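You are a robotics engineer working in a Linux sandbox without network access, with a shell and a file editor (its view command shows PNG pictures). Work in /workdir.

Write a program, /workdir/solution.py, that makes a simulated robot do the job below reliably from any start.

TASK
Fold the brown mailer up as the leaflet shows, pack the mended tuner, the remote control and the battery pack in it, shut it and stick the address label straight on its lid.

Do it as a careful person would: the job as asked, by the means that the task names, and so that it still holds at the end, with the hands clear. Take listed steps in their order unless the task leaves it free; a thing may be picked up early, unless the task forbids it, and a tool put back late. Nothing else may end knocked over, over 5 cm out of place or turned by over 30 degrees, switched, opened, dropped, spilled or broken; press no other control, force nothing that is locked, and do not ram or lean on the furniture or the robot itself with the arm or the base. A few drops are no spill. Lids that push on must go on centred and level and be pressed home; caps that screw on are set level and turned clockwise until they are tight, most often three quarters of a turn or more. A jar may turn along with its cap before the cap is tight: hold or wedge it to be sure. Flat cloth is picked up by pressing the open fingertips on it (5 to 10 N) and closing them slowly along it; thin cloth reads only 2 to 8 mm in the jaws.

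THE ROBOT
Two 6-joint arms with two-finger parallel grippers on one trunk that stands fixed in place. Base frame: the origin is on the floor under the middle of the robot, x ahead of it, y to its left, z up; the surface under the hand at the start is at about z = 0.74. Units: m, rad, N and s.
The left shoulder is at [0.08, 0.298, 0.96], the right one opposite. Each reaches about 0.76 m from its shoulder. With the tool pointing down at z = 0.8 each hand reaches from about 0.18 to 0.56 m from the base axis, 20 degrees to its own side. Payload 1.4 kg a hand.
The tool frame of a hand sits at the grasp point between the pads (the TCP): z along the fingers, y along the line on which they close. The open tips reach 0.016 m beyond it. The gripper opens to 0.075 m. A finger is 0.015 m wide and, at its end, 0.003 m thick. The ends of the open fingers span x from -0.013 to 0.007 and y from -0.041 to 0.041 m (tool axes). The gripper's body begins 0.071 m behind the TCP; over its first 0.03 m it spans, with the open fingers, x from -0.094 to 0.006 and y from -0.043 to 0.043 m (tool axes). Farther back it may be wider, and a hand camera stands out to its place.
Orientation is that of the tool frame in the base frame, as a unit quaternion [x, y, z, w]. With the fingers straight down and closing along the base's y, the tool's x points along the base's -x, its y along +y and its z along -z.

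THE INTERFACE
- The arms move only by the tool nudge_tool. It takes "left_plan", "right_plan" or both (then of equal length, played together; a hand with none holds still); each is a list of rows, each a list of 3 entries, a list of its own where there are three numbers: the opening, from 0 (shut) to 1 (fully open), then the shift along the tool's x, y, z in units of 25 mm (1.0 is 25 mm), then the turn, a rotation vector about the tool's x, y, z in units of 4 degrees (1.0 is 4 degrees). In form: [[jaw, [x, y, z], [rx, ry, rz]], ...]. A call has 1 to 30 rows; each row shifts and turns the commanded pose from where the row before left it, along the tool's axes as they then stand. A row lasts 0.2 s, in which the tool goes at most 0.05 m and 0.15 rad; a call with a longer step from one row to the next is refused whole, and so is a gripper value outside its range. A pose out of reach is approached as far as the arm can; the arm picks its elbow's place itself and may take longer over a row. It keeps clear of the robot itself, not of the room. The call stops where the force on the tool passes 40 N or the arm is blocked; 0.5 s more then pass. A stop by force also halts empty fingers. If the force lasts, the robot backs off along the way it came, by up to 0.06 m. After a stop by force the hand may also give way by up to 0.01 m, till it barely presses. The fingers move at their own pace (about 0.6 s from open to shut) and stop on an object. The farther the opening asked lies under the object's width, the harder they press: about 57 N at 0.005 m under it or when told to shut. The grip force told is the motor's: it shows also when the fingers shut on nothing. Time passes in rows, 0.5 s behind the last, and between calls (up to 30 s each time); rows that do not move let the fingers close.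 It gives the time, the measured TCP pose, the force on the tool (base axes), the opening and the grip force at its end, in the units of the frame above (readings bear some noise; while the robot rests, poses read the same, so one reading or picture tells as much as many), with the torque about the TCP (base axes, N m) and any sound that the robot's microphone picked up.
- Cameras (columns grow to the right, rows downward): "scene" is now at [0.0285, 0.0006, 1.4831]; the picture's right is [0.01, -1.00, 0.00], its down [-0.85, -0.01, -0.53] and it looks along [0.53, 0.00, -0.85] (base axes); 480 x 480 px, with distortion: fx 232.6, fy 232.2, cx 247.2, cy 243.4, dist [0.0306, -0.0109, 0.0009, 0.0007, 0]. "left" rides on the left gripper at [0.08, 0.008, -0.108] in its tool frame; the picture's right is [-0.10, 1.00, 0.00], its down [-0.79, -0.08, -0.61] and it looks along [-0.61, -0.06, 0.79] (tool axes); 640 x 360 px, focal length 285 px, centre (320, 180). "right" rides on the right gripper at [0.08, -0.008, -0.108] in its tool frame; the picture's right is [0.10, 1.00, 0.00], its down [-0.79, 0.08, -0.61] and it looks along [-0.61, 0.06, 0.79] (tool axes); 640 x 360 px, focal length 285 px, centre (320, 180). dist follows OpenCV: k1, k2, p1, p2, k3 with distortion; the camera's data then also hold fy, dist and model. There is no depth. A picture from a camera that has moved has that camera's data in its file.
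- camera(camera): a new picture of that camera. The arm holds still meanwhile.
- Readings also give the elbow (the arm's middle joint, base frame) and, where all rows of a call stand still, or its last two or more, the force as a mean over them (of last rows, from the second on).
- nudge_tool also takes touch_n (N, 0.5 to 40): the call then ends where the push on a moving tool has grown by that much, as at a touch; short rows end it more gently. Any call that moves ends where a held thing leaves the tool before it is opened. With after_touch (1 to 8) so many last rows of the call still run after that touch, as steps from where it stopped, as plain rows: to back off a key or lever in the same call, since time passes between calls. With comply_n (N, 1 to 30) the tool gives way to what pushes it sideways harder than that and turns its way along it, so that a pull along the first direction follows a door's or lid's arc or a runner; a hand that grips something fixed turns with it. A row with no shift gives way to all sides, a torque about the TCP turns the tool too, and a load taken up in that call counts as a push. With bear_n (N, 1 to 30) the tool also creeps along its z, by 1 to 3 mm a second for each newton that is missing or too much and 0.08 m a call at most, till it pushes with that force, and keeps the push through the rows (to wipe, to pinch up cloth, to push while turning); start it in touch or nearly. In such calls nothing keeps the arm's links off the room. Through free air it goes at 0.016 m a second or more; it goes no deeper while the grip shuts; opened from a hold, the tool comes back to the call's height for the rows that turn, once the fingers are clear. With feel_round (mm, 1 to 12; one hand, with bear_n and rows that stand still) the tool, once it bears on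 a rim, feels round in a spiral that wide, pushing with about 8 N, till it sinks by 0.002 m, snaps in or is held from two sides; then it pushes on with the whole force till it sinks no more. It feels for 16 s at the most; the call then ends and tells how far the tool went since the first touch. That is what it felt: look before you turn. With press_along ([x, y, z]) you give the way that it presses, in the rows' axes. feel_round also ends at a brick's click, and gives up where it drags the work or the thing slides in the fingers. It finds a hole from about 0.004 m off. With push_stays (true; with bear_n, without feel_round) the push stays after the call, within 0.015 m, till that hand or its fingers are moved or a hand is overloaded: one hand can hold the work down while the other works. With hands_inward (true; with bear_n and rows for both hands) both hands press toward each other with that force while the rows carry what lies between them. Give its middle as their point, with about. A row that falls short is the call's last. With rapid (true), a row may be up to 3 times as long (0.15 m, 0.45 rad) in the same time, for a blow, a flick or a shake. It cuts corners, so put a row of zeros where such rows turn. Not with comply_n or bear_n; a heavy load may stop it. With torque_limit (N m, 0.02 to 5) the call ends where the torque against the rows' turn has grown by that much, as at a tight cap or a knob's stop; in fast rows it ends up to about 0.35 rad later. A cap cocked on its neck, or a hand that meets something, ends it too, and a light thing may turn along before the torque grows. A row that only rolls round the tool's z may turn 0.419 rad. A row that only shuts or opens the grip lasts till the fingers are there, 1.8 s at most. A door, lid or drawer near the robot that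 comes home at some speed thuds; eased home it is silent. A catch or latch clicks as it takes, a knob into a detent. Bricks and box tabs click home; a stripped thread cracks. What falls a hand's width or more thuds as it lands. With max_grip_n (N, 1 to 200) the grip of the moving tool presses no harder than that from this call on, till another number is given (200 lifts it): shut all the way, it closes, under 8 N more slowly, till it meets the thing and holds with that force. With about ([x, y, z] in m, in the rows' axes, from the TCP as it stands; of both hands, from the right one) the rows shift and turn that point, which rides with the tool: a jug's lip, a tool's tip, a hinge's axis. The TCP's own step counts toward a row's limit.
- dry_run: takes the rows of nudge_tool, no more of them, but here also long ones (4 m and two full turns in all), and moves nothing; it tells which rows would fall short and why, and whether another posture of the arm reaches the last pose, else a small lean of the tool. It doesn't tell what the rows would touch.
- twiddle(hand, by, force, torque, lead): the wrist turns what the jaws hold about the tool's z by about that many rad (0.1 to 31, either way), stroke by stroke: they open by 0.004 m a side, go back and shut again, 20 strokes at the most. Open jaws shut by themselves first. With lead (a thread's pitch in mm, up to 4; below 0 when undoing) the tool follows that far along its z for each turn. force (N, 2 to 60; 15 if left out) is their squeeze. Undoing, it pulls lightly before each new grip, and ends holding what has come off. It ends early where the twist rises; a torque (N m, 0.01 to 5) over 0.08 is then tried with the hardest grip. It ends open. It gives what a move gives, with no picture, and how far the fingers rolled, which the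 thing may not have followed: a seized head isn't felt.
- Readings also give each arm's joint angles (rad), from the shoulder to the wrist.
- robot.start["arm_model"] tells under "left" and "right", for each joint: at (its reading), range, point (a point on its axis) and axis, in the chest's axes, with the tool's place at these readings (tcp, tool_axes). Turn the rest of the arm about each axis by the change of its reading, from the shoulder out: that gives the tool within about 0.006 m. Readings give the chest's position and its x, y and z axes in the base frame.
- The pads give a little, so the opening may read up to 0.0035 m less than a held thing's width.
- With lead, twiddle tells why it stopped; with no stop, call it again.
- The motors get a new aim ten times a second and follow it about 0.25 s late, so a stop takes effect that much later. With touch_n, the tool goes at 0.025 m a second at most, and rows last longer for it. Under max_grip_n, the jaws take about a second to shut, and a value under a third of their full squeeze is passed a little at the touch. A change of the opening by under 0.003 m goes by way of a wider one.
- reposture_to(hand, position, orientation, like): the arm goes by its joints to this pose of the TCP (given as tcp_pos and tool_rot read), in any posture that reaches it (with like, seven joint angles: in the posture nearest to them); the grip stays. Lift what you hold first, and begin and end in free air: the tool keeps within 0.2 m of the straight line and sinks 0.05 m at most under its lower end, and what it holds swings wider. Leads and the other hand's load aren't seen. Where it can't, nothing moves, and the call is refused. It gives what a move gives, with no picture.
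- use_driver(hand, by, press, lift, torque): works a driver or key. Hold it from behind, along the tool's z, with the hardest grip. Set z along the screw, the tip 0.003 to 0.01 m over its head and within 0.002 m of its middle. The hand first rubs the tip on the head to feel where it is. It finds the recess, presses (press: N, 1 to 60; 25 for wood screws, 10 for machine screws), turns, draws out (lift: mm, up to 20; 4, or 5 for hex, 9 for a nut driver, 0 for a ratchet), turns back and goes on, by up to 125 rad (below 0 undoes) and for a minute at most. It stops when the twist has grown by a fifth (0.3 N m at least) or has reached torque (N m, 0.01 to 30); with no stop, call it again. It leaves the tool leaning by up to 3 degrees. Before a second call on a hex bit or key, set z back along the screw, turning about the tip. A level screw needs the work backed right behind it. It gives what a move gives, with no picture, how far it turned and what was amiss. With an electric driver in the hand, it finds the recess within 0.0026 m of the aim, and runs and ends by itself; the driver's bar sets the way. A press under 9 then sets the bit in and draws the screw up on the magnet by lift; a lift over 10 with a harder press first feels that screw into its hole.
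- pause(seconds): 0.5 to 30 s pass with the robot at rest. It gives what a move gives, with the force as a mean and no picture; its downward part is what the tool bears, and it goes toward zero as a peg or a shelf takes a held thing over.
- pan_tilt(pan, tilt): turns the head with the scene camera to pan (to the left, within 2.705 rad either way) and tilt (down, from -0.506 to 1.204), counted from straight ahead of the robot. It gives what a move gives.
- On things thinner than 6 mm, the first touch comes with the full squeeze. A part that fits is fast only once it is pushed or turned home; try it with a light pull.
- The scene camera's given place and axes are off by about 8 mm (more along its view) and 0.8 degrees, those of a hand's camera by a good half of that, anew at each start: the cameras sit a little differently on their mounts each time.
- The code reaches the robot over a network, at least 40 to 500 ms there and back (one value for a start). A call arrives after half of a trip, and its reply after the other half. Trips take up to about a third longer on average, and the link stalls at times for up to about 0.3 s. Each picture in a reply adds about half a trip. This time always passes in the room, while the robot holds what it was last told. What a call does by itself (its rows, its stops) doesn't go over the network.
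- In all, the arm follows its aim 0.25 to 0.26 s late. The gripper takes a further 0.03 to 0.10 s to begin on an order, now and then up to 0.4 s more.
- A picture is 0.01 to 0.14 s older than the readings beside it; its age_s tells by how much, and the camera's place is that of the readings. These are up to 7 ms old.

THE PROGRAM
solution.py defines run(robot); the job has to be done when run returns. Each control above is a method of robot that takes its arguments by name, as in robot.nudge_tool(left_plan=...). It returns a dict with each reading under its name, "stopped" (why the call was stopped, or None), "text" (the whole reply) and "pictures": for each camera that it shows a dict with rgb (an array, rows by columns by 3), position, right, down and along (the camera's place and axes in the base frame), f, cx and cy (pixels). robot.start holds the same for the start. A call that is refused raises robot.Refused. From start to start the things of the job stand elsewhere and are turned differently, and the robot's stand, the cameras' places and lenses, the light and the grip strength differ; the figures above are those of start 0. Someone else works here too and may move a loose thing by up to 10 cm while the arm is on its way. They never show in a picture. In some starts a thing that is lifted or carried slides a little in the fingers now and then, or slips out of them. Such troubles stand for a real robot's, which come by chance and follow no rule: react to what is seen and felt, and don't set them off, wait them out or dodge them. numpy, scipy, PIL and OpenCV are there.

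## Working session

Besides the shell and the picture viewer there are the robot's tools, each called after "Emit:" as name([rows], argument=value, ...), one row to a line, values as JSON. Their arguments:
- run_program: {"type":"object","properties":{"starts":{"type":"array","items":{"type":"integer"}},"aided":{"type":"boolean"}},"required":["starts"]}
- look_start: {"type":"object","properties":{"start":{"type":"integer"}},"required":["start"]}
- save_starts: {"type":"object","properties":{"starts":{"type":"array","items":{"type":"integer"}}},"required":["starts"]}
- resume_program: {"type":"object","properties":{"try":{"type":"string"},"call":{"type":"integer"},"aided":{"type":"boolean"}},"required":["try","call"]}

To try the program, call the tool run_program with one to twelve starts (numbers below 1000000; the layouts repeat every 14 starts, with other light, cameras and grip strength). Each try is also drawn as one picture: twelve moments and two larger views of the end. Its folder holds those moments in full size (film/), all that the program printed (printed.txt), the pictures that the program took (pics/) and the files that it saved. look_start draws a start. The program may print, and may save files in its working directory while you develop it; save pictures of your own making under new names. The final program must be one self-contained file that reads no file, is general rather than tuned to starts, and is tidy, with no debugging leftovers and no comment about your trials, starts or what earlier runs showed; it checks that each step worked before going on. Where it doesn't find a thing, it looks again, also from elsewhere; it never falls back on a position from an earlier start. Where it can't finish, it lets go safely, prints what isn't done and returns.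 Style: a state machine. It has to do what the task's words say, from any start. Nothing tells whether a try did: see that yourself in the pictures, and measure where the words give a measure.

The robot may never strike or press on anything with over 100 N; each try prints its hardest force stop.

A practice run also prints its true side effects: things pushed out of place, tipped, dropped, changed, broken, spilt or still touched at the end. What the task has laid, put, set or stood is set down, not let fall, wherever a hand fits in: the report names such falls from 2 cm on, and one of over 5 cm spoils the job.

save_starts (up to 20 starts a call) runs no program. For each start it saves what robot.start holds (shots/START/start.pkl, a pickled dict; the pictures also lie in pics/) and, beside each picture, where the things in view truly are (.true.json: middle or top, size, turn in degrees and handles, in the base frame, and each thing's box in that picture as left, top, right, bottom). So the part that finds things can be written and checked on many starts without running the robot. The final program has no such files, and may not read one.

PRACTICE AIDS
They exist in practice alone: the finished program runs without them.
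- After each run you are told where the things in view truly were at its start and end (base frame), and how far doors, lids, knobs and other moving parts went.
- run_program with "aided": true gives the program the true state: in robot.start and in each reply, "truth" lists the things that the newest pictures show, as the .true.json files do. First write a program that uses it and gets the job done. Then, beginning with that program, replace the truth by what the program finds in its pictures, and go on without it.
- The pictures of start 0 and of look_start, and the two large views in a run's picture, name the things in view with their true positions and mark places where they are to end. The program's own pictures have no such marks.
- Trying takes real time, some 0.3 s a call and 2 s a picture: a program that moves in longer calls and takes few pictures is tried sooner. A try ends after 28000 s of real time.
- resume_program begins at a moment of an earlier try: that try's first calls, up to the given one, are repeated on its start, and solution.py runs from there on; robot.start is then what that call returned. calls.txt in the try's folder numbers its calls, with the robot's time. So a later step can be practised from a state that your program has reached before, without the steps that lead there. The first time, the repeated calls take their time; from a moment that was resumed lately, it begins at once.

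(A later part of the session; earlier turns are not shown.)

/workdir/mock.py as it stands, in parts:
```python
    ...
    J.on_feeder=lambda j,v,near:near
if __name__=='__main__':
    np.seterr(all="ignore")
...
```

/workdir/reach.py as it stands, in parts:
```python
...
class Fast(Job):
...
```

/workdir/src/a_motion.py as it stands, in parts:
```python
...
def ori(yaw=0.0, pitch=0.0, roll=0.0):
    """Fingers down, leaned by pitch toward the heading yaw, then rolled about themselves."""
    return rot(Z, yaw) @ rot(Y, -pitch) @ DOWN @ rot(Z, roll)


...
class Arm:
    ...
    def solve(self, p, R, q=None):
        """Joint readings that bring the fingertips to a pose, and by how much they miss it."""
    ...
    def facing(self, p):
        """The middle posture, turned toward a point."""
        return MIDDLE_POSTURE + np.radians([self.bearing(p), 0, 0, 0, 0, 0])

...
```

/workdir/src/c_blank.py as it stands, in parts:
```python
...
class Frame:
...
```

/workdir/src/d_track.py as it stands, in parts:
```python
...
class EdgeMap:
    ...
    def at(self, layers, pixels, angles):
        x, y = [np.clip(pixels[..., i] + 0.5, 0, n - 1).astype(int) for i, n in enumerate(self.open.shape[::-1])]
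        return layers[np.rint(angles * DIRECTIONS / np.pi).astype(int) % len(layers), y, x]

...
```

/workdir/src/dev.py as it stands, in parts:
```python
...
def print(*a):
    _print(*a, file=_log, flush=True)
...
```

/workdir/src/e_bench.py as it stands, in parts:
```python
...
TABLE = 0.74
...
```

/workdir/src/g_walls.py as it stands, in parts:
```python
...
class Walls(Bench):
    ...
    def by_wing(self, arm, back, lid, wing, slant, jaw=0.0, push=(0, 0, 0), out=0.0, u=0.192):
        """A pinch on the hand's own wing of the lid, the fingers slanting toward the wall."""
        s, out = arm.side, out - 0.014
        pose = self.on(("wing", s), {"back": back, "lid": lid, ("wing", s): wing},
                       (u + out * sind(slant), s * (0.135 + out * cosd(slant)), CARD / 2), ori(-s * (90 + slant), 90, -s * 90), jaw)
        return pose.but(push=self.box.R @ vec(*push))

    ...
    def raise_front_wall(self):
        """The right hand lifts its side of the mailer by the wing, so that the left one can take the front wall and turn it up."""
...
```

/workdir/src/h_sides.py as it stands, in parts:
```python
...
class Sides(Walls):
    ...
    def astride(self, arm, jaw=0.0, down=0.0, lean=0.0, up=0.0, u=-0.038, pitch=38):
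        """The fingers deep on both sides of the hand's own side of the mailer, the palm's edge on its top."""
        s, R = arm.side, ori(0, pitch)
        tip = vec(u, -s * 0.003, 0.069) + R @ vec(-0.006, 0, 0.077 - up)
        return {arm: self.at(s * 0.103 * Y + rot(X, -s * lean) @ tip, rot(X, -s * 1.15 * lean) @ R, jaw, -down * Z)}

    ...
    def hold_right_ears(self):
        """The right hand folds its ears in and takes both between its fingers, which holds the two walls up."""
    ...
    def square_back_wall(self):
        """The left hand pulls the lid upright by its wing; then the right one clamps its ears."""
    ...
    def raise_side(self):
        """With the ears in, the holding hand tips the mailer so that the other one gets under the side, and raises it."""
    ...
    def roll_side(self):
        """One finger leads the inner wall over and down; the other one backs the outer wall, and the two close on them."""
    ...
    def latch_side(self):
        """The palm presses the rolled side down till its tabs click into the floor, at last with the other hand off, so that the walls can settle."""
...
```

```bash
cd /workdir; cat src/k_label.py src/exp71.py src/dev.py src/exp60.py; cat reach.py; cat sm.sh seg.sh ends.sh
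```

```text
# ---------------------------------------------------------------- the address label

FEEDER_TOP = TABLE + 0.075
LID_TOP = 0.078
LABEL_BEND = -0.0167  # from the label's middle to where it bends when its lip is lifted
LAID_PART = Thing("laid part of the label", 0.066, 0.1, 0.0, "white")
LABEL_PLACE = vec(0.002, -0.02, LID_TOP)


def by_lip(label, hand, deg, slope, jaw=0.0, by=(0, 0, 0), pull=0.0, radius=0.032):
    """The lower finger under a corner of a label's lip, which is lifted by deg; hand is 1 for the left corner and -1 for the right one."""
    R = label.R @ rot(Y, slope) @ ori(0, 90, 90 * hand)
    pad = vec(LABEL_BEND - radius * cosd(deg), 0.038 * hand, radius * sind(deg)) + jaw / 2 * vec(sind(slope), 0, cosd(slope))
    return Pose(label.out(pad + by) + 0.014 * R[:, 2], R, jaw, pull * label.R @ unit([0, -0.8 * hand, 1]))


class Label(Lid):
    peeled_from = None  # the label's frame on the feeder, while the right hand should be holding it
    label_corner, label_is_laid, label_is_straight = 1, False, False

    def turn_parcel(self):
        self.drag(self.labelling_place, 0.0, 0.07, LID_TOP)
        self.park()
        return "press_label" if self.label_is_laid else "peel_label"

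    def on_feeder(self, view, near):
        """The label's frame, its lip toward -u, or None if the feeder does not hold it."""
        frame, match = find_thing(view, LABEL, near, 0.12, 45)
        if match < 1.15:
            return None
        strip, black = np.mgrid[0.058:0.085:5j, -0.04:0.04:9j, 0:1].T[0], colour_layers(view)["black"]
        ways = [Frame(frame.o, wrap(frame.yaw + turn)) for turn in (0, 90, 180, 270) if abs(wrap(frame.yaw + turn)) < 75]
        return max(ways, key=lambda way: view.warp(way.out(strip), black).mean())

    def view_feeder(self, near):
        self.move({self.right: self.viewpoint(self.right, near.o + 0.04 * X, 0, -20, 0, 0.24)}, speed=0.18)
        return self.on_feeder(self.look(self.right), near)

    def peel_label(self):
        """The right hand scoops up a corner of the label's lip, pinches it and pulls it off aslant."""
        right = self.right
        label = self.view_feeder(self.seek(LABEL, right, FEEDER_TOP))
        require(label, "the label is not on its feeder")
        hand = self.label_corner = 1 if right.bearing(label.o) < label.yaw else -1
        self.move({right: by_lip(label, hand, 10, 70, 0.04, (-0.03, 0, 0.05))}, speed=0.18, max_grip_n=200)
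        self.move({right: by_lip(label, hand, 10, 70, 0.04, (-0.03, 0, 0.002))})
        self.move(*[{right: by_lip(label, hand, deg, 70, 0.04)} for deg in (14, 30, 45, 65)], speed=0.03)
        self.move({right: by_lip(label, hand, 70, 70)}, speed=0.02, rest=3)
        self.peeled_from = label
        for pull in (8, 10, 12, 14, 16, 18):
            self.move({right: by_lip(label, hand, 75, 75, pull=pull)}, speed=0.04)
            if np.linalg.norm(right.now.p - right.goal.p) > 0.045:
                break
        self.move({right: right.now.but(0.03 * Z)}, {right: by_lip(label, hand, 75, 75, by=(0, 0, 0.1))})
        return "lay_label"

    def check_feeder(self):
        """The fingers cannot feel the label, so the head looks whether it has left the feeder."""
        if find_thing(self.look(), LABEL, self.peeled_from, 0.04, 30)[1] < 1:
            return "lay_label"
        self.peeled_from = None
        return "peel_label"

    def on_label(self, u, v, z=0.0, jaw=0.0):
        return self.at(LABEL_PLACE + [u, v, z], ori(-75, 40), jaw)

    def lay_label(self):
        """The label is laid on the lid far edge first, straightened by sight and pressed on by the left hand."""
        left, right = self.both

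        def held(x, z):
            return {right: by_lip(aim, self.label_corner, 45, 45, by=(x, 0, z))}

        self.move({left: self.on_label(0.025, 0.07, 0.06, JAW_MAX)}, speed=0.2)
        self.locate()
        aim = Frame(self.box.out(LABEL_PLACE), self.box.yaw)
        self.move(held(0.0, 0.13), held(0.02, 0.08))
        self.move(*[held(x, z) for x, z in ((0.032, 0.056), (0.026, 0.046), (0.012, 0.032), (0.003, 0.016), (0, 0.003))], speed=0.03)
        wanted = Frame(aim.out(-LABEL_BEND * X), aim.yaw)
        for _ in range(4):
            seen, match = find_thing(self.look(left), LAID_PART, wanted, 0.03, 20)
            require(match > 0.7 or self.visits["check_feeder"], "the label is not in the fingers")
            if match < 0.7 or abs(seen.yaw - wanted.yaw) < 1.2 and np.linalg.norm(seen.o - wanted.o) < 0.006:
                break
            aim = Frame(wanted.out(seen.into(aim.o)), aim.yaw + wanted.yaw - seen.yaw)
            self.move(held(0, 0.003), speed=0.02)
        self.move({left: self.on_label(0.02, 0, 0.03)})
        self.peeled_from, self.label_is_laid = None, True
        self.hold_down(left, self.on_label(0.02, 0), 5)
        self.move({right: by_lip(aim, self.label_corner, 45, 45, 0.012, (0, 0, 0.004))}, speed=0.03, rest=3)
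        self.move({right: by_lip(aim, self.label_corner, 42, 45, 0.012, radius=0.064)}, speed=0.03)
        self.move({right: by_lip(aim, self.label_corner, 60, 55, 0.012, radius=0.104)})
        self.let_up(left)
        self.move({right: right.goal.but(vec(0, -0.1, 0.02))}, {right: self.parked(right)}, speed=0.2)
        return "press_label"

    def label_on_lid(self):
        """The label's frame on the lid as the left hand sees it, or None."""
        place = Frame(self.box.out(LABEL_PLACE), self.box.yaw)
        self.move({self.left: self.viewpoint(self.left, place.out((0, -0.04, 0)), -15, -10, 0, 0.24)})
        self.locate()
        frame, match = find_thing(self.look(self.left), LABEL, place, 0.06, 45)
        return frame if match > 1.1 else None

    def press_label(self):
        left, label = self.left, self.label_on_lid()
        require(label, "the label is not on the lid")
        for u, v in np.mgrid[0.033:-0.033:3j, -0.033:0.033:3j].reshape(2, -1).T:
            dab = Pose(label.out((u, v, 0)), self.box.R @ ori(-75, 35))
            self.move({left: dab.but(0.015 * Z)}, rest=0)
            self.move({left: dab}, {left: dab.but(push=-4 * Z)}, speed=0.03)
            self.move({left: dab}, {left: dab.but(0.015 * Z)}, rest=0)
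        label = self.label_on_lid()
        require(label, "the label did not stay on the lid")
        self.label_is_straight = abs(wrap(label.yaw - self.box.yaw, 90)) < 5
        self.park()
        return "done"
def run(robot):
    j=Job(Spy(robot));L,R=j.left,j.right
    Body.move=_move
    v=j.find_blank();j.both=(R,);j.measure_arms();j.both=(L,R);j.measure_head(v)
    F=j.view_feeder(j.seek(LABEL, R, FEEDER_TOP));f0=vec(*TR['label feeder']['centre'])
    hand=1 if R.bearing(F.o)<F.yaw else -1
    o=(0,0.002*hand,0)
    j.move({R: by_lip(F, hand, 10, 70, 0.04, (-0.03, 0, 0.05))}, speed=0.18)
    j.move({R: by_lip(F, hand, 10, 70, 0.04, (-0.03, 0, 0.002))})
    j.move(*[{R: by_lip(F, hand, deg, 70, 0.04,o)} for deg in (14, 30, 45, 65)], speed=0.03)
    j.move({R: by_lip(F, hand, 70, 70,0,o)}, speed=0.02, rest=3)
    j.move({R: by_lip(F, hand, 78, 78,0,o).but(push=4*Z)}, speed=0.04)
    P=R.now
    def see(tag):
        j.look(R);a,b=TR['address label'],TR['label feeder']
        print(j.robot.n,tag,(F.R.T@(R.now.p-P.p)*1e3).round(),np.degrees(F.R.T@logm(R.now.R@P.R.T)).round(1),(F.R.T@R.force).round(),(F.R.T@j.reply['right_torque']).round(2),'L',a['tilt'],a['yaw'],'F',b['tilt'],((b['centre']-f0)*1e3).round())
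        return 2 if abs(a['tilt']-b['tilt'])>3 or a['centre'][2]-b['centre'][2]>0.06 else 1 if b['tilt']>1 else 0
    see('shut %d'%hand)
    for pull,roll in ((6,1),(7,2),(8,3),(9,4),(10,5),(11,7),(12,9),(13,12),(14,16)):
        j.move({R:Pose(P.p,rot(F.R[:,0],hand*roll)@P.R,0,F.R@vec(-0.2*pull,0.5*roll*hand,pull))},speed=0.04)
        if see(f'{pull} {roll}')==2: break
    else: return
    for z in (0.025,0.1): j.move({R:P.but(z*Z)},speed=0.04);see(f'lift {z}')

# ---------------------------------------------------------------- development helpers
import pickle, time, io, copy, traceback
_cks = open('cks.pkl', 'wb')
np.set_printoptions(precision=4, suppress=True, linewidth=220)
SHORT = {'front wall': 'F', 'back wall': 'B', 'lid': 'Lid', 'tuck flap': 'T', 'left front ear': 'lfe', 'right front ear': 'rfe', 'left back ear': 'lbe', 'right back ear': 'rbe',
         'left outer wall': 'lo', 'left wall top': 'lt', 'left inner wall': 'li', 'right outer wall': 'ro', 'right wall top': 'rt', 'right inner wall': 'ri', 'left lid wing': 'lw', 'right lid wing': 'rw'}
TR = {}
FRESH = set(); SEEN = set()
_log = open('log.txt', 'w')
_print = print
def print(*a):
    _print(*a, file=_log, flush=True)
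def note(r):
    FRESH.clear()
    for t in r.get('truth') or []:
        TR[t['name']] = t; FRESH.add(t['name']); SEEN.add(t['name'])
    extra = [l for l in r['text'].split('\n') if not l.startswith(('t:', 'left_', 'right_', 'chest', 'head', 'left joints', 'right joints', 'taken', 'stops so far'))]
    if extra: print('   !!', ' | '.join(extra)[:400])
_take = Body.take
def take(self, r):
    _take(self, r); note(r)
    for a in self.arms.values():
        if getattr(a, 'miss', 0) > 0.002: print('   !! miss', a.hand, round(a.miss * 1000), np.degrees(a.q_goal).round().astype(int)); a.miss = 0
    b = io.BytesIO(); keep = self.__dict__.pop('views', None); _P(b).dump((self, dict(TR), self.robot.n))
    if keep is not None: self.views = keep
    pickle.dump((self.robot.n, b.getvalue()), _cks); _cks.flush()
    if HALT and r['stopped'] and ('limit' in r['text'] or 'blocked' in r['text']): show(self, 'HALT'); raise SystemExit
HALT = False
Body.take = take
def true_box():
    t = TR['brown mailer']
    return vec(*t['centre'][:2], 0.74), rot(Z, t['yaw'] + 90)
def show(b, tag='', who='lr'):
    t = TR['brown mailer']; o, R = b.box.o, b.box.R
    s = ' '.join(f"{v}={TR['brown mailer ' + k]['now']:.0f}" for k, v in SHORT.items() if 'brown mailer ' + k in FRESH and abs(TR['brown mailer ' + k]['now'] - SHOWN.get(k, 0)) > 1.2 and not SHOWN.update({k: TR['brown mailer ' + k]['now']}))
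    f = lambda v: '(' + ','.join(f'{round(x * 1000)}' for x in v) + ')'
    print(f"#{b.robot.n} {tag}: {f(t['centre'][:2])}y{t['yaw'] + 90:.0f}{' t%d' % t['tilt'] if t['tilt'] else ''} {s} |", ' '.join(f"{a.hand[0]}e{f(R.T @ (a.now.p - a.goal.p))}F{f(R.T @ a.force / 1000)}" + (f'w{a.width * 1000:.1f}' if 0.0005 < a.width < 0.015 else '') for a in b.arms.values() if a.hand[0] in who))
SHOWN = {}
class Spy:
    def __init__(s, robot): s.r = robot; s.n = 0; s.start = robot.start; s.Refused = robot.Refused; note(robot.start)
    def __getattr__(s, k):
        def f(**kw):
            s.n += 1
            r = getattr(s.r, k)(**kw)
            if k == 'camera': note(r)
            return r
        return f
class _P(pickle.Pickler):
    def persistent_id(s, o):
        if isinstance(o, Spy): return 'robot'
        if isinstance(o, type) and o.__module__ == Spy.__module__ and globals().get(o.__name__) is o: return o.__name__
def freeze(o, name):
    with open(name, 'wb') as f: _P(f).dump(o)
def thaw(name, robot=None):
    u = pickle.Unpickler.__new__(type('U', (pickle.Unpickler,), {'persistent_load': lambda s, k: robot if k == 'robot' else globals()[k]}))
    u.__init__(open(name, 'rb') if isinstance(name, str) else io.BytesIO(name)); return u.load()
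def ck(j, name):
    freeze((j, dict(TR), j.robot.n), f'ck_{name}.pkl'); print(f'## checkpoint {name}: call {j.robot.n} t {j.reply["t"]}')
def stored(path, call):
    f = open(f'/workdir/runs/{path}/cks.pkl', 'rb'); got = None
    while f.peek(1):
        n, b = pickle.load(f)
        if n <= call: got = b
    return got
def resume(robot, path, call=None):
    spy = Spy(robot); fresh = dict(TR)
    j, tr, spy.n = thaw(stored(path, call) if call else '/workdir/runs/' + path + '.pkl', spy); TR.update(tr); TR.update(fresh)
    spy.n = call or spy.n
    if hasattr(type(robot), 'adopt'): robot.adopt(j)
    return j
def retrack(j):
    if hasattr(type(j.robot.r),'adopt'): return
    t=TR['brown mailer']
    if not hasattr(j,'bias'): j.bias=(j.box.o[:2]-t['centre'][:2],j.box.yaw-t['yaw'])
    j.box=Frame([*(j.bias[0]+t['centre'][:2]),TABLE],j.bias[1]+t['yaw'])

import sys
_move = Body.move
def move(self, *keys, **kw):
    fr = sys._getframe(1)
    while fr.f_code.co_name in ('move', 'grip'): fr = fr.f_back
    try: _move(self, *keys, **kw)
    finally:
        if self.box is not None and TR: show(self, f'{fr.f_code.co_name}+{fr.f_lineno - fr.f_code.co_firstlineno}', ''.join(a.hand[0] for a in self.both if any(a in k for k in keys)))
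Body.move = move
def mocked(j): return hasattr(type(j.robot.r), 'adopt')
def true_name(k):
    n, s = (k, 0) if isinstance(k, str) else k
    return 'brown mailer ' + {0: '', 1: 'left ', -1: 'right '}[s] + {'front': 'front wall', 'back': 'back wall', 'tuck': 'tuck flap', 'outer': 'outer wall', 'top': 'wall top', 'inner': 'inner wall', 'wing': 'lid wing'}.get(n, n)
_data = open('looks.pkl', 'wb')
_track, _match = track_mailer, Bench.match_mailer
def match_mailer(j, reach, guesses):
    global track_mailer
    if mocked(j): return
    fr = sys._getframe(1)
    if fr.f_code.co_name == 'locate': fr = fr.f_back
    tag = f'{fr.f_code.co_name}+{fr.f_lineno - fr.f_code.co_firstlineno}'; SEEN.clear(); first = []
    loose = tuple(k for k in reach if reach[k] > 6)
    def track_mailer(views, frame, folds, reach):
        t0 = time.process_time(); B, f, q = _track(views, frame, folds, reach); t0 = time.process_time() - t0
        if not first:
            first.append(1); views = [copy.copy(v) for v in views]
            for v in views: v.rgb = cv2.imencode('.jpg', v.rgb, [cv2.IMWRITE_JPEG_QUALITY, 97])[1]; v.robot = None
            b = io.BytesIO(); _P(b).dump((j, views, loose, {k: TR[k] for k in SEEN})); pickle.dump((j.robot.n, tag, b.getvalue()), _data); _data.flush()
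        s = ''
        if 'brown mailer' in SEEN:
            t = TR['brown mailer']; T = Frame([*(t['centre'][:2] + j.bias[0]), TABLE], t['yaw'] + j.bias[1])
            s = 'err(%.0f,%.0f,%.1f) ' % (*T.into(B.o)[:2] * 1e3, B.yaw - T.yaw)
        tf = {k: TR[true_name(k)]['now'] for k in f if true_name(k) in SEEN}
        print(f'   LOOK#{j.robot.n} {tag} q{q:.2f} {t0:.1f}s mv(%.0f,%.0f,%.0f)' % (*frame.into(B.o)[:2] * 1e3, B.yaw - frame.yaw), s + ' '.join(f"{SHORT[true_name(k)[13:]]}={f[k]:.0f}" + (f'/{tf[k]:.0f}' if k in tf else '') for k in f if k in loose and k in reach or k in ('back', 'lid', 'tuck', *WINGS) and abs(f[k] - tf.get(k, folds[k])) > 4))
        return B, f, q
    _match(j, reach, guesses)
Bench.match_mailer = match_mailer
_places = Job.choose_places
def choose_places(j):
    _places(j); print('PLAN', j.flat_place.o[:2].round(3), [np.degrees(a.offset).round(1) for a in j.both if not mocked(j)])
    if TR: t = TR['brown mailer']; j.bias = (j.box.o[:2] - t['centre'][:2], j.box.yaw - t['yaw']); print('bias', j.bias)
Job.choose_places = choose_places
_parking = Job.plan_parking
def plan_parking(j, thing, *zones):
    t0 = time.process_time(); f = j.goods[thing]
    r = _parking(j, thing, *zones)
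    if not r: print('PLAN fails', thing.name, f.o, f.yaw, f'{time.process_time() - t0:.0f}s'); return
    print('PLAN', thing.name, f.o[:2].round(2), round(wrap(f.yaw, 180)), r[0], '->', r[1].o[:2].round(2), round(r[1].yaw), f'{time.process_time() - t0:.0f}s'); return r
Job.plan_parking = plan_parking
_find = find_thing
def find_thing(view, thing, near, *a):
    F, m = _find(view, thing, near, *a); t = TR.get(thing.name) if thing.name in FRESH else None
    print(f'   FIND {thing.name[:6]} {getattr(getattr(view, "arm", 0), "hand", "scene")} m{m:.2f}', (F.o[:2] * 1e3).round(), f'{F.yaw:.1f}',
          'err(%.0f,%.0f,%.1f) z%.3f t%d' % (*(F.o[:2] - t['centre'][:2]) * 1e3, wrap(F.yaw - t['yaw'], 90), t['centre'][2], t['tilt']) if t else '')
    return F, m
COUNT = {}
def machine(j, state, until=()):
    global holds, STATE
    if mocked(j):
        holds = lambda *a: True
        globals()['require'] = lambda *a: None
        Body.clicks = property(lambda s: s.robot.n, lambda s, v: None)
    while state not in (*until, 'done'):
        print(f'## {state} call {j.robot.n} t {j.reply["t"]:.0f}', time.strftime('%H:%M:%S'))
        STATE = state; state = j.step(state)
        if state in ('release', 'give_up'):
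            print('## FAILED', STATE); j.look(); j.look(j.left); j.look(j.right)
        if state == 'release' and (j.failures.total() > DEV_FAILS or j.reply['t'] > DEV_TIME) or j.reply['t'] > DEV_TIME + 350 and STATE != 'give_up' and state != 'done': state = 'give_up'
    print(f'## {state} call {j.robot.n} t {j.reply["t"]:.0f}', time.strftime('%H:%M:%S'), dict(j.failures), list(j.left_undone()))
DEV_FAILS, DEV_TIME = 3, 1100
def pick(robot, *points):
    for path, call in points:
        TR.clear(); j = resume(robot, path, call)
        if abs(j.reply['t'] - robot.start['t']) < 0.3: return j
    raise SystemExit('no checkpoint at %f' % robot.start['t'])
def run(robot):
    machine(Job(Spy(robot)),'survey',('done',))
"""fast IK-only run of states: reach(states, setup) -> worst misses"""
from lib import *
import lib,sys
sys.path.insert(0,'/workdir/src');import kin
class R0: start=pickle.load(open('/workdir/shots/12/start.pkl','rb')); n=0
K={h:kin.Kin(R0.start,h) for h in HANDS}
lib.holds=lambda *a:True; lib.require=lambda *a:None
class Fast(Job):
    def __init__(s): super().__init__(R0); s.bad={}
    def locate(s,*a): pass
    def catch_up(s,*a,**k): pass
    def move(s,*keys,**k):
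        s.clicks+=1
        fr=sys._getframe(1)
        while fr.f_code.co_name in('move','grip'): fr=fr.f_back
        tag=f'{fr.f_code.co_name[:12]}+{fr.f_lineno-fr.f_code.co_firstlineno}'
        arms=[a for a in s.both if any(a in k for k in keys)]
        for st in between({a:a.goal for a in arms},keys,0.05,0.3):
            for a,p in st.items():
                q,m=a.solve(p.p,p.R);a.q=a.q_goal=q;a.goal=p
                pts=K[a.hand].fk(q,True)[2];v=np.vstack([np.linspace(pts[i],pts[i+1],5) for i in (2,3,4)])
                b=0.068-np.hypot(np.maximum(v[:,0]-0.15,0),np.maximum(np.maximum(v[:,2]-0.89,0.81-v[:,2]),0)).min()
                if m>0.002 and m*1000>s.bad.get(tag+a.hand[0],(0,))[0]: s.bad[tag+a.hand[0]]=(round(m*1000),'J'+''.join(str(i+1) for i in range(6) if min(abs(q[i]-a.limits[i]))<1e-3))
                if b>0.008: s.bad[tag+'body']=max((round(b*1000),''),s.bad.get(tag+'body',(0,'')))
    def text(s): return ' '.join(f'{k}:{v[0]}{v[1]}' for k,v in s.bad.items())
#!/bin/bash
# sm.sh : failures of the last batch
n=${RUN:-$(ls -d /workdir/runs/* | tail -1 | xargs basename | cut -d_ -f1)}
for r in /workdir/runs/${n}_*; do s=${r##*start}; echo "== $s (L$((s%14))) $(grep '^## done' $r/log.txt | cut -d'{' -f1 | cut -c9-) $(grep '^## done' $r/log.txt | grep -o '\[.\{0,45\}')"; awk '/^#[0-9]/{c=$1} /^[a-z_]+: /{print "  ",c,$0}' $r/log.txt | cut -c1-130; done
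f () 
{ 
    awk -v a="$2" -v b="$3" '/^#[0-9]/{n=substr($1,2)+0} /LOOK#/{split($1,x,"#");n=x[2]+0} n>=a&&n<=b' runs/$1/log.txt | cut -c1-185
}
f "$@"
#!/bin/bash
n=${RUN:-$(ls -d /workdir/runs/* | tail -1 | xargs basename | cut -d_ -f1)}
for r in /workdir/runs/${n}_*; do echo "== $(basename $r): $(grep '^## [a-z]' $r/log.txt | tail -1)"; tail -${1:-8} $r/log.txt | cut -c1-200; done
```

```bash
cd /workdir; RUN=099 bash sm.sh; for s in 33 34 37; do echo "=== $s"; awk '/^## set_back_wall/{p=1} /^## raise_side/{p=0} /^## release/{exit} p' runs/099_start$s/log.txt | cut -c1-150 | grep -v 'fold_ear' | head -70; done
```

```text
== 29 (L1) call 512 t 871 11:51:37  ['the mailer is not folded up', 'the mended tu
   #42 survey: the hands' pictures of the mailer do not agree
   #346 roll_side: the inner wall did not come down against the ears
   #457 roll_side: the inner wall did not come down against the ears
   #499 set_back_wall: a wing is not between the fingers
   #512 give_up: the arms were stopped in row 10 (right hand): the force on the tool passed its limit at 40 N (the readings are fr
== 30 (L2) call 269 t 493 11:36:46  ['the mailer is not folded up', 'the mended tu
   #56 survey: the battery pack is not to be seen
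   #123 survey: the battery pack is not to be seen
   #190 survey: the battery pack is not to be seen
   #259 survey: the battery pack is not to be seen
== 31 (L3) call 387 t 598 11:44:23  ['the mailer is not folded up', 'the mended tu
   #291 roll_side: the arms were stopped in row 20 (left hand): the force on the tool passed its limit at 40 N (the readings are f
   #320 retake_wing: the wing is not between the fingers
   #349 retake_wing: the wing is not between the fingers
   #378 retake_wing: the wing is not between the fingers
== 32 (L4) call 638 t 1196 11:55:03  ['the battery pack is not packed', 'the remote
   #477 pack: the battery pack is not to be seen
   #519 pack: the battery pack is not to be seen
   #566 pack: the battery pack is not to be seen
   #628 pack: the battery pack is not to be seen
== 33 (L5) call 673 t 966 11:54:08  []
== 34 (L6) call 263 t 512 11:39:22  ['the mailer is not folded up', 'the mended tu
   #164 raise_front_wall: the front wall is not between the fingers
   #194 retake_wing: the wing is not between the fingers
   #224 retake_wing: the wing is not between the fingers
   #254 retake_wing: the wing is not between the fingers
== 35 (L7) call 653 t 1138 11:56:03  []
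== 36 (L8) call 693 t 1040 11:55:03  []
== 37 (L9) call 302 t 475 11:43:13  ['the mailer is not folded up', 'the mended tu
   #258 roll_side: the mailer does not look as it should
   #272 release: the arms were stopped in row 25 (right hand): the arm was blocked; the commanded pose is now the measured one
   #282 assess: the mailer does not look as it should
   #296 release: the arms were stopped in row 18 (right hand): the arm was blocked (forearm on something outside); the commanded p
== 38 (L10) call 707 t 1079 11:54:52  []
== 39 (L11) call 508 t 894 11:52:50  ['the mailer is not folded up', 'the mended tu
   #284 roll_side: the inner wall did not come down against the ears
   #313 retake_side: the side wall is not between the fingers
   #377 retake_wing: the mailer could not be slid into place
   #496 raise_front_wall: the mailer does not look as it should
== 41 (L13) call 337 t 526 11:44:42  ['the mailer is not folded up', 'the mended tu
   #246 raise_side: the finger did not get under the side
   #263 assess: the mailer does not look as it should
   #296 retake_wing: the wing is not between the fingers
   #327 retake_wing: the wing is not between the fingers
=== 33
## set_back_wall call 139 t 212 11:32:11
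#140 set_back_wall+10: (366,-47)y0  | re(-1,1,-2)F(-6,3,0)
   LOOK#144 set_back_wall+11 q0.46 0.5s mv(-3,1,0) err(-1,0,-0.1) B=82/81
#145 set_back_wall+12: (366,-47)y0  | re(-2,0,-4)F(5,-2,-2)
#146 set_back_wall+13: (360,-49)y0 t1 B=80 | re(-2,-1,-2)F(-3,1,0)w2.3
#147 set_back_wall+15: (356,-50)y0 B=74 Lid=6 | le(1,-3,3)F(-5,-1,2)w2.3 re(0,-3,-6)F(-4,3,1)w2.3
#148 set_back_wall+18: (380,-48)y-4 B=68 Lid=10 lw=1 rw=-2 | le(-6,-1,1)F(-6,-2,1)w2.3 re(-10,-1,-9)F(-4,2,0)w2.3
   LOOK#152 set_back_wall+20 q0.40 0.4s mv(-25,1,-1) err(2,1,-0.3) B=69/68
   !! miss right 15 [  9   9 169 -48  49 -89]
#153 set_back_wall+21: (379,-47)y-8 lbe=-5 rbe=-5 lw=4 rw=-9 | le(-1,5,1)F(3,6,7)w2.3 re(-5,3,-2)F(-2,-6,5)w2.3
   !! miss left 2 [  15   39   90   61   35 -112]
   !! miss right 10 [  0  12 137  12  31 -86]
#154 set_back_wall+22: (381,-51)y-7 Lid=-32 lbe=-3 rbe=-3 lw=-22 rw=-3 | le(-1,0,-2)F(-2,-1,5)w2.3 re(-5,-3,-9)F(-4,1,4)w2.3
#155 set_back_wall+23: (382,-51)y-5 B=93 Lid=-12 lbe=-1 rbe=-1 lw=-6 rw=-1 | le(-3,-4,5)F(-6,-4,3)w2.3 re(-4,-3,-5)F(-3,2,2)w2.3
   !! miss left 2 [ 10  69  33  82  28 -83]
#156 set_back_wall+25: (419,-51)y-3 B=74 Lid=7 | le(-2,-2,3)F(2,-3,2)w2.3 re(-3,-3,-6)F(-6,2,1)w2.3
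#157 set_back_wall+26: (423,-46)y-3 t1 B=78 Lid=3 ro=1 lw=-4 | le(-4,0,-8)F(3,0,-1)
#158 set_back_wall+27: (424,-45)y-3 t1  | le(-1,3,0)F(3,1,1)
## raise_front_wall call 158 t 245 11:33:42
#159 raise_front_wall+15: (424,-45)y-3 t1  | le(-4,1,-2)F(0,-1,2)
   LOOK#163 raise_front_wall+16 q0.34 0.6s mv(-15,1,-0) err(3,-3,-0.3) F=3/0 B=80/78 Lid=-2/3
#164 raise_front_wall+20: (422,-24)y-4 t17 B=76 Lid=-1 rfe=1 | re(1,1,1)F(-6,-1,-3)w2.3
#165 raise_front_wall+21: (422,-25)y-4 t17 B=75 | le(-4,2,-2)F(2,1,2)
#166 raise_front_wall+22: (426,-24)y-5 t17 B=76 Lid=-3 lfe=1 lo=2 | le(-7,4,-9)F(0,-1,2)
   !! stopped in row 12 (left hand): the held thing left the tool; the commanded pose is now the measured one
#170 raise_front_wall+23: (438,-41)y-10 t8 F=12 B=92 rw=-6 | le(0,3,-2)F(0,0,3) re(2,-3,-6)F(-1,1,4)w2.3
#171 raise_front_wall+24: (432,-41)y-9 t3 F=41 B=84 Lid=-0 lo=-0 | le(6,-6,9)F(1,-3,3)w2.7
#172 raise_front_wall+26: (433,-40)y-10 F=88 B=81 | le(6,-6,-2)F(-5,-1,6)w2.3
#173 raise_front_wall+28: (439,-32)y-6 B=72 rw=-0 | re(0,0,-3)F(-8,2,1)
#174 raise_front_wall+29: (439,-32)y-6  | re(1,-1,-2)F(3,-1,-1)
   LOOK#178 raise_front_wall+31 q0.43 0.6s mv(13,16,-3) err(0,-2,-0.0) F=89/88 B=74/72
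#179 slide+8: (443,-41)y0 t1 F=89 B=69 | le(10,2,1)F(-3,3,2)w2.3
#180 bear_on+2: (443,-41)y0  | le(11,2,-1)F(-2,2,6)w2.3
#181 bear_on+3: (443,-41)y0 F=91 | le(2,1,-1)F(-4,0,10)w2.3
## hold_right_ears call 181 t 278 11:34:59
#206 hold_right_ears+5: (442,-41)y0  | re(0,-1,-2)F(-3,-3,-1)
   LOOK#210 hold_right_ears+6 q0.45 0.5s mv(0,0,-1) err(1,-0,-0.5) B=66/66
#211 hold_right_ears+7: (442,-41)y0  | re(-5,-3,-7)F(0,-1,2)
#212 hold_right_ears+8: (442,-41)y0 B=62 rfe=85 rbe=84 | re(0,-3,-2)F(-1,-1,2)w7.2
#213 hold_right_ears+9: (442,-41)y0  | re(-2,-5,-2)F(2,-1,11)w7.2
#214 hold_right_ears+10: (442,-40)y0 rbe=82 | le(4,0,0)F(-1,-1,-2)
#215 hold_right_ears+11: (442,-40)y0  | le(0,1,1)F(-1,0,-3)
## square_back_wall call 215 t 322 11:37:28
#216 square_back_wall+7: (442,-40)y0  | le(-2,0,-7)F(-4,-1,0)
   LOOK#220 square_back_wall+8 q0.38 0.6s mv(-1,5,0) err(0,3,-0.1) F=92/92 B=63/62
#221 square_back_wall+10: (442,-40)y0  | le(-2,2,-6)F(-8,-2,1)
#222 square_back_wall+11: (441,-40)y1 B=88 lw=2 | le(2,3,-6)F(5,1,-1)w4.9
   LOOK#226 square_back_wall+14 q0.44 0.4s mv(-0,-3,0) err(1,0,-0.6) B=89/88 lw=-7/2
#227 square_back_wall+18: (441,-40)y1  | re(-3,-4,-3)F(-2,0,11)w7.2
#228 square_back_wall+19: (443,-40)y-1 rfe=87 rbe=87 lw=6 | re(-3,-2,-2)F(-1,0,13)w2.3
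#229 square_back_wall+21: (443,-40)y-1 lw=4 | le(-1,-1,-3)F(6,2,-2) re(-4,-1,-4)F(-3,-1,14)w2.3
#230 square_back_wall+22: (443,-40)y-1  | le(-1,1,-2)F(-5,0,0)
   LOOK#234 square_back_wall+23 q0.48 0.6s mv(2,1,-2) err(1,1,-0.2) F=91/91 B=88 lw=-5/4
=== 34
## set_back_wall call 135 t 263 11:32:17
#136 set_back_wall+10: (332,105)y-1 B=81 lw=3 rw=-1 | re(-1,0,-3)F(-5,1,0)
   LOOK#140 set_back_wall+11 q0.41 0.4s mv(-10,-3,-2) err(-1,1,0.1) B=81/81
#141 set_back_wall+12: (332,105)y-1  | re(-3,0,-2)F(0,-1,2)
#142 set_back_wall+13: (330,106)y-1  | re(-2,1,-4)F(-4,0,0)w2.2
#143 set_back_wall+15: (327,103)y-1 B=75 lw=1 rw=2 | le(-1,5,-4)F(-4,-1,1)w2.2 re(2,-2,-6)F(-4,0,2)w1.9
#144 set_back_wall+18: (397,105)y6 t1 B=70 Lid=8 rw=1 | le(-3,4,-5)F(-4,-2,0)w2.2 re(-1,-1,-4)F(-2,1,1)w1.9
   LOOK#148 set_back_wall+20 q0.38 0.5s mv(-14,-1,0) err(-1,1,0.2) B=71/70
#149 set_back_wall+21: (396,102)y6 lbe=-5 rbe=-5 | le(-4,3,-5)F(1,5,4)w2.2 re(0,-5,-4)F(0,-5,6)w2.2
   !! miss left 26 [  -3   22  113   48   44 -112]
#150 set_back_wall+22: (404,94)y10 t4 lbe=-3 ro=4 lw=-17 rw=6 | le(-10,-8,4)F(-5,2,4)w2.2 re(7,-18,-14)F(-4,-3,6)w2.2
   !! miss left 21 [  -9   46   78   79   33 -111]
#151 set_back_wall+23: (408,102)y7 Lid=-13 lbe=-1 rbe=-1 ro=0 lw=-7 rw=2 | le(-1,2,-4)F(-5,-4,1)w1.9 re(2,-4,-6)F(-6,2,2)w1.9
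   !! miss left 4 [  -8   55   61   82   33 -106]
#152 set_back_wall+25: (448,102)y8 t1 B=88 Lid=-6 lw=-6 | le(-3,3,-3)F(-7,0,0)w1.9 re(-5,-4,-19)F(0,0,0)w1.9
#153 set_back_wall+26: (446,104)y8 t2 Lid=-10 ro=2 lw=-3 | le(-3,1,-3)F(7,1,-1)
   !! miss left 7 [ -8   8 116  45  53 -77]
#154 set_back_wall+27: (446,105)y8 t2 B=92 | le(-3,1,0)F(3,2,0)
## raise_front_wall call 154 t 303 11:34:14
#155 raise_front_wall+15: (447,105)y7 t2  | le(-2,3,-1)F(4,-1,0)
   LOOK#159 raise_front_wall+16 q0.40 0.6s mv(3,-7,1) err(1,-3,0.3) F=1/0 B=89/92 rw=-3/2
   !! miss right 21 [ 25  63  24  68  43 -48]
#160 raise_front_wall+20: (457,133)y3 t16 B=87 lfe=2 rfe=1 ro=0 rw=4 | re(-5,1,-1)F(-2,-1,-2)w1.9
#161 raise_front_wall+21: (458,133)y3 t16  | le(-4,5,-4)F(1,1,2)
#162 raise_front_wall+22: (458,133)y3 t16  | le(-4,3,-4)F(1,0,3)
   !! miss right 19 [ 15  76  24  71  22 -66]
#163 raise_front_wall+23: (474,108)y-6 t4 B=102 Lid=-18 ro=2 rw=-11 | le(-7,8,-10)F(1,-1,0) re(2,-4,-4)F(-7,-1,4)w1.9
#164 raise_front_wall+24: (476,109)y-7 t1 B=98 Lid=-16 | le(-5,5,-5)F(0,0,4)
raise_front_wall: the front wall is not between the fingers
## FAILED raise_front_wall
=== 37
## set_back_wall call 105 t 184 11:30:39
#106 set_back_wall+10: (356,114)y-2  | re(-1,-1,-2)F(-5,1,-1)
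   LOOK#110 set_back_wall+11 q0.45 0.5s mv(0,-0,0) err(-0,-0,0.8) B=85/84
#111 set_back_wall+12: (355,114)y-2  | re(-3,1,-1)F(2,0,2)
#112 set_back_wall+13: (351,115)y-2 B=83 | re(-2,2,-2)F(-5,-1,1)w2.2
#113 set_back_wall+15: (349,114)y-1 B=75 Lid=5 lw=0 | le(1,0,0)F(-3,-2,0)w2.2 re(-1,0,-5)F(-3,1,2)w2.2
#114 set_back_wall+18: (388,111)y6 B=70 Lid=8 | le(-2,0,-2)F(-4,-2,0)w2.2 re(-6,1,-6)F(-6,2,0)w2.2
   LOOK#118 set_back_wall+20 q0.41 0.5s mv(-18,1,-0) err(0,-1,0.2) B=71/70
#119 set_back_wall+21: (382,112)y5 lbe=-3 rbe=-3 | le(-4,2,-3)F(2,2,2)w2.2 re(-8,2,-3)F(-1,-2,5)w2.2
   !! miss left 25 [  -6   23  111   54   42 -112]
#120 set_back_wall+22: (394,102)y7 t4 Lid=-35 rbe=-6 ro=4 lw=-16 rw=3 | le(-6,-13,7)F(-4,3,5)w2.2 re(1,-13,-12)F(-3,-3,5)w2.2
   !! miss left 20 [ -11   47   77   82   32 -109]
#121 set_back_wall+23: (396,110)y6 Lid=-14 lbe=-1 rbe=-1 ro=0 lw=-7 rw=1 | le(-1,1,-1)F(-3,0,2)w2.2 re(-2,0,-3)F(-6,1,1)w2.2
   !! miss left 6 [ -10   55   62   82   31 -102]
#122 set_back_wall+25: (423,108)y6 B=79 Lid=2 lw=-4 | le(-6,0,0)F(-7,-2,1)w2.2 re(-6,1,-4)F(-5,0,2)w2.2
   !! miss left 4 [-10  56  60  82  30 -95]
#123 set_back_wall+26: (440,109)y4 Lid=-1 rw=-1 | le(-4,1,-1)F(-4,-1,0)
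   !! miss left 10 [-10  10 115  48  50 -75]
#124 set_back_wall+27: (441,109)y4 B=83 | le(-1,1,1)F(4,2,0)
## raise_front_wall call 124 t 220 11:32:17
#125 raise_front_wall+15: (441,110)y4  | le(-2,1,0)F(3,-1,2)
   LOOK#129 raise_front_wall+16 q0.41 0.6s mv(-0,-1,-2) err(1,0,0.4) F=3/0 B=84/83
   !! miss right 9 [ 27  61  24  68  46 -47]
#130 raise_front_wall+20: (451,138)y4 t18 B=80 Lid=-6 lfe=1 rfe=1 rw=4 | re(2,3,9)F(-1,-1,-3)w2.2
#131 raise_front_wall+21: (452,137)y3 t19  | le(-4,3,-3)F(1,0,2)
#132 raise_front_wall+22: (452,137)y3 t19 lo=2 | le(-5,3,-5)F(0,-1,3)
   !! miss right 6 [ 16  55  63  39  24 -57]
#133 raise_front_wall+23: (458,122)y-4 t7 B=94 Lid=-8 ro=2 rw=-7 | le(-10,5,-9)F(1,1,2) re(-1,0,-5)F(5,-1,9)w2.2
#134 raise_front_wall+24: (463,123)y-6 t2 F=29 B=90 rw=-9 | le(0,2,4)F(-1,0,4)w5.7
#135 raise_front_wall+26: (468,121)y-8 F=78 Lid=-9 lo=0 ro=1 rw=-11 | le(18,-5,18)F(-5,2,16)w4.6
#136 raise_front_wall+28: (468,121)y-8 B=71 rw=1 | re(-2,0,-3)F(-10,0,0)
#137 raise_front_wall+29: (468,121)y-8  | re(0,2,-2)F(5,1,-1)
   LOOK#141 raise_front_wall+31 q0.35 0.6s mv(23,9,-11) err(-3,-1,1.7) F=81/78 B=67/72
#142 slide+8: (451,118)y14 F=82 B=68 | le(28,-9,20)F(3,1,5)w2.4
#143 bear_on+2: (451,118)y14  | le(26,-8,19)F(-1,4,15)w2.4
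#144 bear_on+3: (451,118)y15 F=88 | le(8,0,1)F(-4,2,8)w2.4
## hold_right_ears call 144 t 253 11:33:36
   !! miss right 9 [16 86 24 40 48 21]
   !! miss right 7 [18 85 24 42 48 22]
#170 hold_right_ears+5: (451,119)y15  | re(-2,2,-2)F(-5,-3,-1)
   LOOK#174 hold_right_ears+6 q0.39 0.4s mv(3,-1,-1) err(5,0,-0.0) B=71/69
#175 hold_right_ears+7: (451,119)y15  | re(-3,0,-5)F(0,1,3)
#176 hold_right_ears+8: (451,120)y16 B=64 rfe=83 rbe=80 | re(0,-5,-1)F(-4,-3,2)w7.0
#177 hold_right_ears+9: (451,120)y16 F=89 B=62 rbe=83 | re(1,-2,0)F(2,0,10)w7.0
#178 hold_right_ears+10: (447,121)y18 rfe=81 rbe=80 | le(4,1,2)F(1,-1,-2)
#179 hold_right_ears+11: (447,121)y18  | le(-2,-1,0)F(-1,0,-2)
## square_back_wall call 179 t 304 11:36:05
#180 square_back_wall+7: (447,121)y18  | le(-2,1,-3)F(-6,-2,1)
   LOOK#185 square_back_wall+8 q0.37 0.6s mv(-5,3,4) err(3,0,0.6) F=89/89 B=63/62
#186 square_back_wall+10: (447,121)y18  | le(-1,0,-2)F(-6,-1,1)
   !! stopped in row 12 (left hand): the held thing left the tool; the commanded pose is now the measured one
#190 square_back_wall+11: (443,121)y19 F=87 B=84 Lid=-3 rfe=88 rbe=87 lw=4 | le(3,5,-7)F(5,2,-2)w5.4
   LOOK#194 square_back_wall+14 q0.44 0.6s mv(-5,-1,2) err(2,-2,1.0) B=85/84
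#195 square_back_wall+17: (442,121)y20 B=88 rfe=87 rbe=86 | le(3,4,-4)F(5,3,-1)w5.7
   LOOK#199 square_back_wall+14 q0.44 0.5s mv(-2,1,0) err(1,-1,1.4) B=87/88
#200 square_back_wall+17: (441,122)y21 t1  | le(5,4,-3)F(5,3,-1)w5.9
   LOOK#204 square_back_wall+14 q0.44 0.4s mv(-1,0,-0) err(0,-2,0.2) B=85/88 Lid=1/-3 lw=0/5
#205 square_back_wall+17: (440,122)y21 t1 Lid=-2 rbe=84 | le(12,4,-3)F(7,4,-1)w5.9
   !! stopped in row 3 (right hand): the held thing left the tool; the commanded pose is now the measured one
#209 square_back_wall+18: (438,120)y22 t1 B=92 Lid=-5 rbe=88 lw=1 | re(1,5,0)F(-3,1,10)w6.2
#210 square_back_wall+19: (438,120)y23 t1 rfe=91 rbe=90 | re(0,5,0)F(-4,-1,11)w2.2
#211 square_back_wall+21: (438,120)y23  | le(-1,-2,0)F(4,0,-1) re(0,6,-1)F(-4,0,12)w2.2
#212 square_back_wall+22: (438,120)y23  | le(-1,0,-2)F(-4,-1,0)
   LOOK#216 square_back_wall+23 q0.38 0.6s mv(-2,3,1) err(2,1,0.6) F=83/88 B=90/92
```

```bash
cd /workdir; cat lib.py | head -30; cat > scan.py <<'E'
import sys
from reach import *
def one(state,x,y,yaw):
    j=Fast(); j.locate=lambda *a,**k:None
    j.box=Frame([x,y,TABLE],yaw); j.fold_place=j.box; j.second_place=j.box; j.side_place=j.box; j.wall_place=j.box
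    j.folds.update({'back':85,'lid':-3})
    L,R=j.both
    def put(key):
        for a,p in key.items(): a.q=a.q_goal=a.solve(p.p,p.R,a.facing(p.p))[0]; a.goal=p
    if state=='front':
        put({L:j.at((-0.03,0.17,0.15),ori(-75,40)),R:j.by_wing(R,88,-6,0,24)}); j.raise_front_wall()
    if state=='ears':
        j.folds.update(front=88,back=70); put({L:j.at((-0.064,0.04,0.046),ori(-90,38)),R:j.at((0.01,-0.19,0.13),ori(70,48,20))}); j.hold_right_ears(); j.folds['back']=63; j.square_back_wall()
    if state=='left':
        j.folds.update(front=88,back=88); put({L:j.at((0.0,0.19,0.11),ori(-70,50,-30)),**j.astride(R)}); j.raise_side(); j.roll_side(); j.latch_side()
    return j
if __name__=='__main__':
  for state in sys.argv[1].split(','):
    for y in eval(sys.argv[2]):
        print('==',state,'y',y,' cols yaw',eval(sys.argv[4]))
        for x in eval(sys.argv[3]):
            out=[]
            for yaw in eval(sys.argv[4]):
                j=one(state,x,y,yaw); k=max(j.bad,key=lambda k:j.bad[k][0],default=None)
                out.append(f"{k[:7]+k[k.index('+'):]}:{j.bad[k][0]}{j.bad[k][1]}" if k else '.')
            print(x,' '.join(f'{o:22s}' for o in out))
E
time python3 scan.py front,ears,left "(-0.05,0.03,0.11)" "(0.39,0.41,0.43,0.45,0.47)" "(-14,-7,0,7,14)"
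```

```text
"""offline access to the program's code: from lib import *"""
import os,sys
os.makedirs('/tmp/lib',exist_ok=True); _d=os.getcwd(); os.chdir('/tmp/lib')
import glob as _g
_src=''.join(open(os.environ.get('TRACK',f) if f.endswith('d_track.py') else f).read() for f in sorted(_g.glob('/workdir/src/[a-z]_*.py'))+['/workdir/src/dev.py'])
for _a in os.environ.get('SUBS','').split(';;'):
    if _a: _x,_y=_a.split('=>'); assert _x in _src,_x; _src=_src.replace(_x,_y)
exec(compile(_src,'src','exec')); os.chdir(_d); print=_print
def save(img,name='/workdir/v/a.png'):
    if os.path.exists(name): os.remove(name)
    cv2.imwrite(name,np.ascontiguousarray(img[...,::-1]) if img.ndim==3 else img)
def grid(ims,cols):
    h=max(i.shape[0] for i in ims);w=max(i.shape[1] for i in ims);rows=-(-len(ims)//cols)
    o=np.zeros((rows*h,cols*w,3),np.uint8)
    for k,i in enumerate(ims):
        if i.ndim==2:i=np.dstack([i]*3)
        o[k//cols*h:k//cols*h+i.shape[0],k%cols*w:k%cols*w+i.shape[1]]=i
    return o
import json
def shot(n):
    st=pickle.load(open(f'/workdir/shots/{n}/start.pkl','rb'));T={}
    for c in ['scene','left','right']:
        for t in json.load(open(f'/workdir/shots/{n}/pics/000_{c}.true.json'))['things']: T[t['name']]=t
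    t=T['brown mailer'];return st,T,Frame([*t['centre'][:2],0.74],t['yaw']+90)
def topview(v,B,us,vs,step,z=0.0):
    u,w=np.meshgrid(np.arange(us[1],us[0],-step),np.arange(vs[1],vs[0],-step),indexing='ij')
    return v.warp(B.out(np.stack([u,w,np.full_like(u,z)],-1))).copy()
def looks(run):
    f=open(f'/workdir/runs/{run}/looks.pkl','rb')
    while f.peek(1): yield pickle.load(f)
== front y -0.05  cols yaw (-14, -7, 0, 7, 14)
0.39 .                      raise_f+24body:13      raise_f+24body:20      raise_f+24body:32      raise_f+24body:40     
0.41 .                      .                      raise_f+24body:10      raise_f+24body:12      raise_f+28r:22J4      
0.43 .                      .                      raise_f+28r:4J4        raise_f+28r:15J4       raise_f+28r:25J4      
0.45 .                      .                      raise_f+28r:7J4        raise_f+28r:18J4       raise_f+28r:29J4      
0.47 .                      .                      raise_f+28r:10J4       raise_f+28r:21J4       raise_f+28r:33J34     
== front y 0.03  cols yaw (-14, -7, 0, 7, 14)
0.39 .                      raise_f+24body:14      raise_f+24body:19      raise_f+24body:31      raise_f+24body:39     
0.41 .                      raise_f+24body:9       raise_f+24body:14      raise_f+24body:15      raise_f+24body:19     
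0.43 .                      .                      .                      raise_f+24body:11      raise_f+29r:19J34     
0.45 .                      .                      raise_f+20r:7J34       raise_f+20r:15J34      raise_f+28r:27J34     
0.47 .                      .                      raise_f+20r:22J34      raise_f+20r:30J34      raise_f+28r:42J34     
== front y 0.11  cols yaw (-14, -7, 0, 7, 14)
0.39 raise_f+24l:7J3        raise_f+24l:16J3       raise_f+24l:21J3       raise_f+24l:19J3       raise_f+24body:28     
0.41 .                      raise_f+24l:8J3        raise_f+24l:13J3       raise_f+24l:13J3       raise_f+20r:15J3      
0.43 .                      .                      raise_f+24l:5J3        raise_f+20r:11J3       raise_f+20r:51J34     
0.45 .                      .                      raise_f+20r:7J3        raise_f+20r:17J3       raise_f+20r:26J3      
0.47 .                      raise_f+20r:3J3        raise_f+20r:13J3       raise_f+20r:22J3       raise_f+20r:32J3      
== ears y -0.05  cols yaw (-14, -7, 0, 7, 14)
0.39 fold_ea+7r:20J3        fold_ea+7r:4J3         .                      .                      .                     
0.41 fold_ea+7r:14J3        .                      .                      .                      .                     
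0.43 square_+10l:14J3       .                      .                      .                      .                     
0.45 square_+10l:19J3       square_+10l:6J3        .                      .                      fold_ea+7r:8J3        
0.47 square_+10l:80J34      square_+10l:12J3       .                      fold_ea+7r:2J3         fold_ea+7r:15J3       
== ears y 0.03  cols yaw (-14, -7, 0, 7, 14)
0.39 fold_ea+7r:18J3        fold_ea+7r:9J3         .                      .                      .                     
0.41 square_+10l:13J4       square_+10l:2J4        .                      .                      .                     
0.43 square_+11l:24J34      square_+10l:6J34       .                      .                      .                     
0.45 square_+11l:41J34      square_+10l:22J34      .                      .                      fold_ea+7r:6J3        
0.47 square_+10l:54J34      square_+10l:39J34      square_+10l:23J34      .                      fold_ea+7r:13J3       
== ears y 0.11  cols yaw (-14, -7, 0, 7, 14)
0.39 square_+11l:23J46      square_+11l:18J46      square_+11l:16J46      .                      .                     
0.41 square_+10l:23J4       square_+11l:16J46      square_+11l:12J46      .                      .                     
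0.43 square_+10l:26J4       square_+10l:16J4       square_+11l:9J46       .                      .                     
0.45 square_+11l:66J34      square_+10l:20J4       square_+10l:9J4        .                      fold_ea+7r:8J3        
0.47 square_+11l:51J34      square_+11l:57J34      square_+11l:31J34      .                      fold_ea+7r:15J3       
== left y -0.05  cols yaw (-14, -7, 0, 7, 14)
0.39 .                      .                      .                      fold_ea+7l:6J3         fold_ea+7l:14J3       
0.41 .                      .                      .                      .                      roll_si+16l:8J4       
0.43 .                      .                      .                      .                      roll_si+16l:5J4       
0.45 fold_ea+7l:4J3         .                      .                      .                      roll_si+16l:3J4       
0.47 fold_ea+7l:11J3        .                      .                      .                      .                     
== left y 0.03  cols yaw (-14, -7, 0, 7, 14)
0.39 .                      .                      .                      fold_ea+7l:7J3         fold_ea+7l:22J3       
0.41 .                      .                      .                      .                      fold_ea+7l:15J3       
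0.43 .                      .                      .                      .                      fold_ea+7l:8J3        
0.45 fold_ea+7l:5J3         .                      .                      .                      .                     
0.47 fold_ea+7l:12J3        .                      .                      .                      .                     
== left y 0.11  cols yaw (-14, -7, 0, 7, 14)
0.39 .                      .                      .                      .                      fold_ea+7body:9       
0.41 .                      .                      .                      .                      fold_ea+7l:2J3        
0.43 fold_ea+7l:4J3         .                      .                      .                      .                     
0.45 fold_ea+7l:11J3        .                      .                      .                      .                     
0.47 fold_ea+7l:76J34       fold_ea+7l:5J3         .                      .                      .                     
real	0m20.423s
user	0m20.534s
sys	0m0.072s
```

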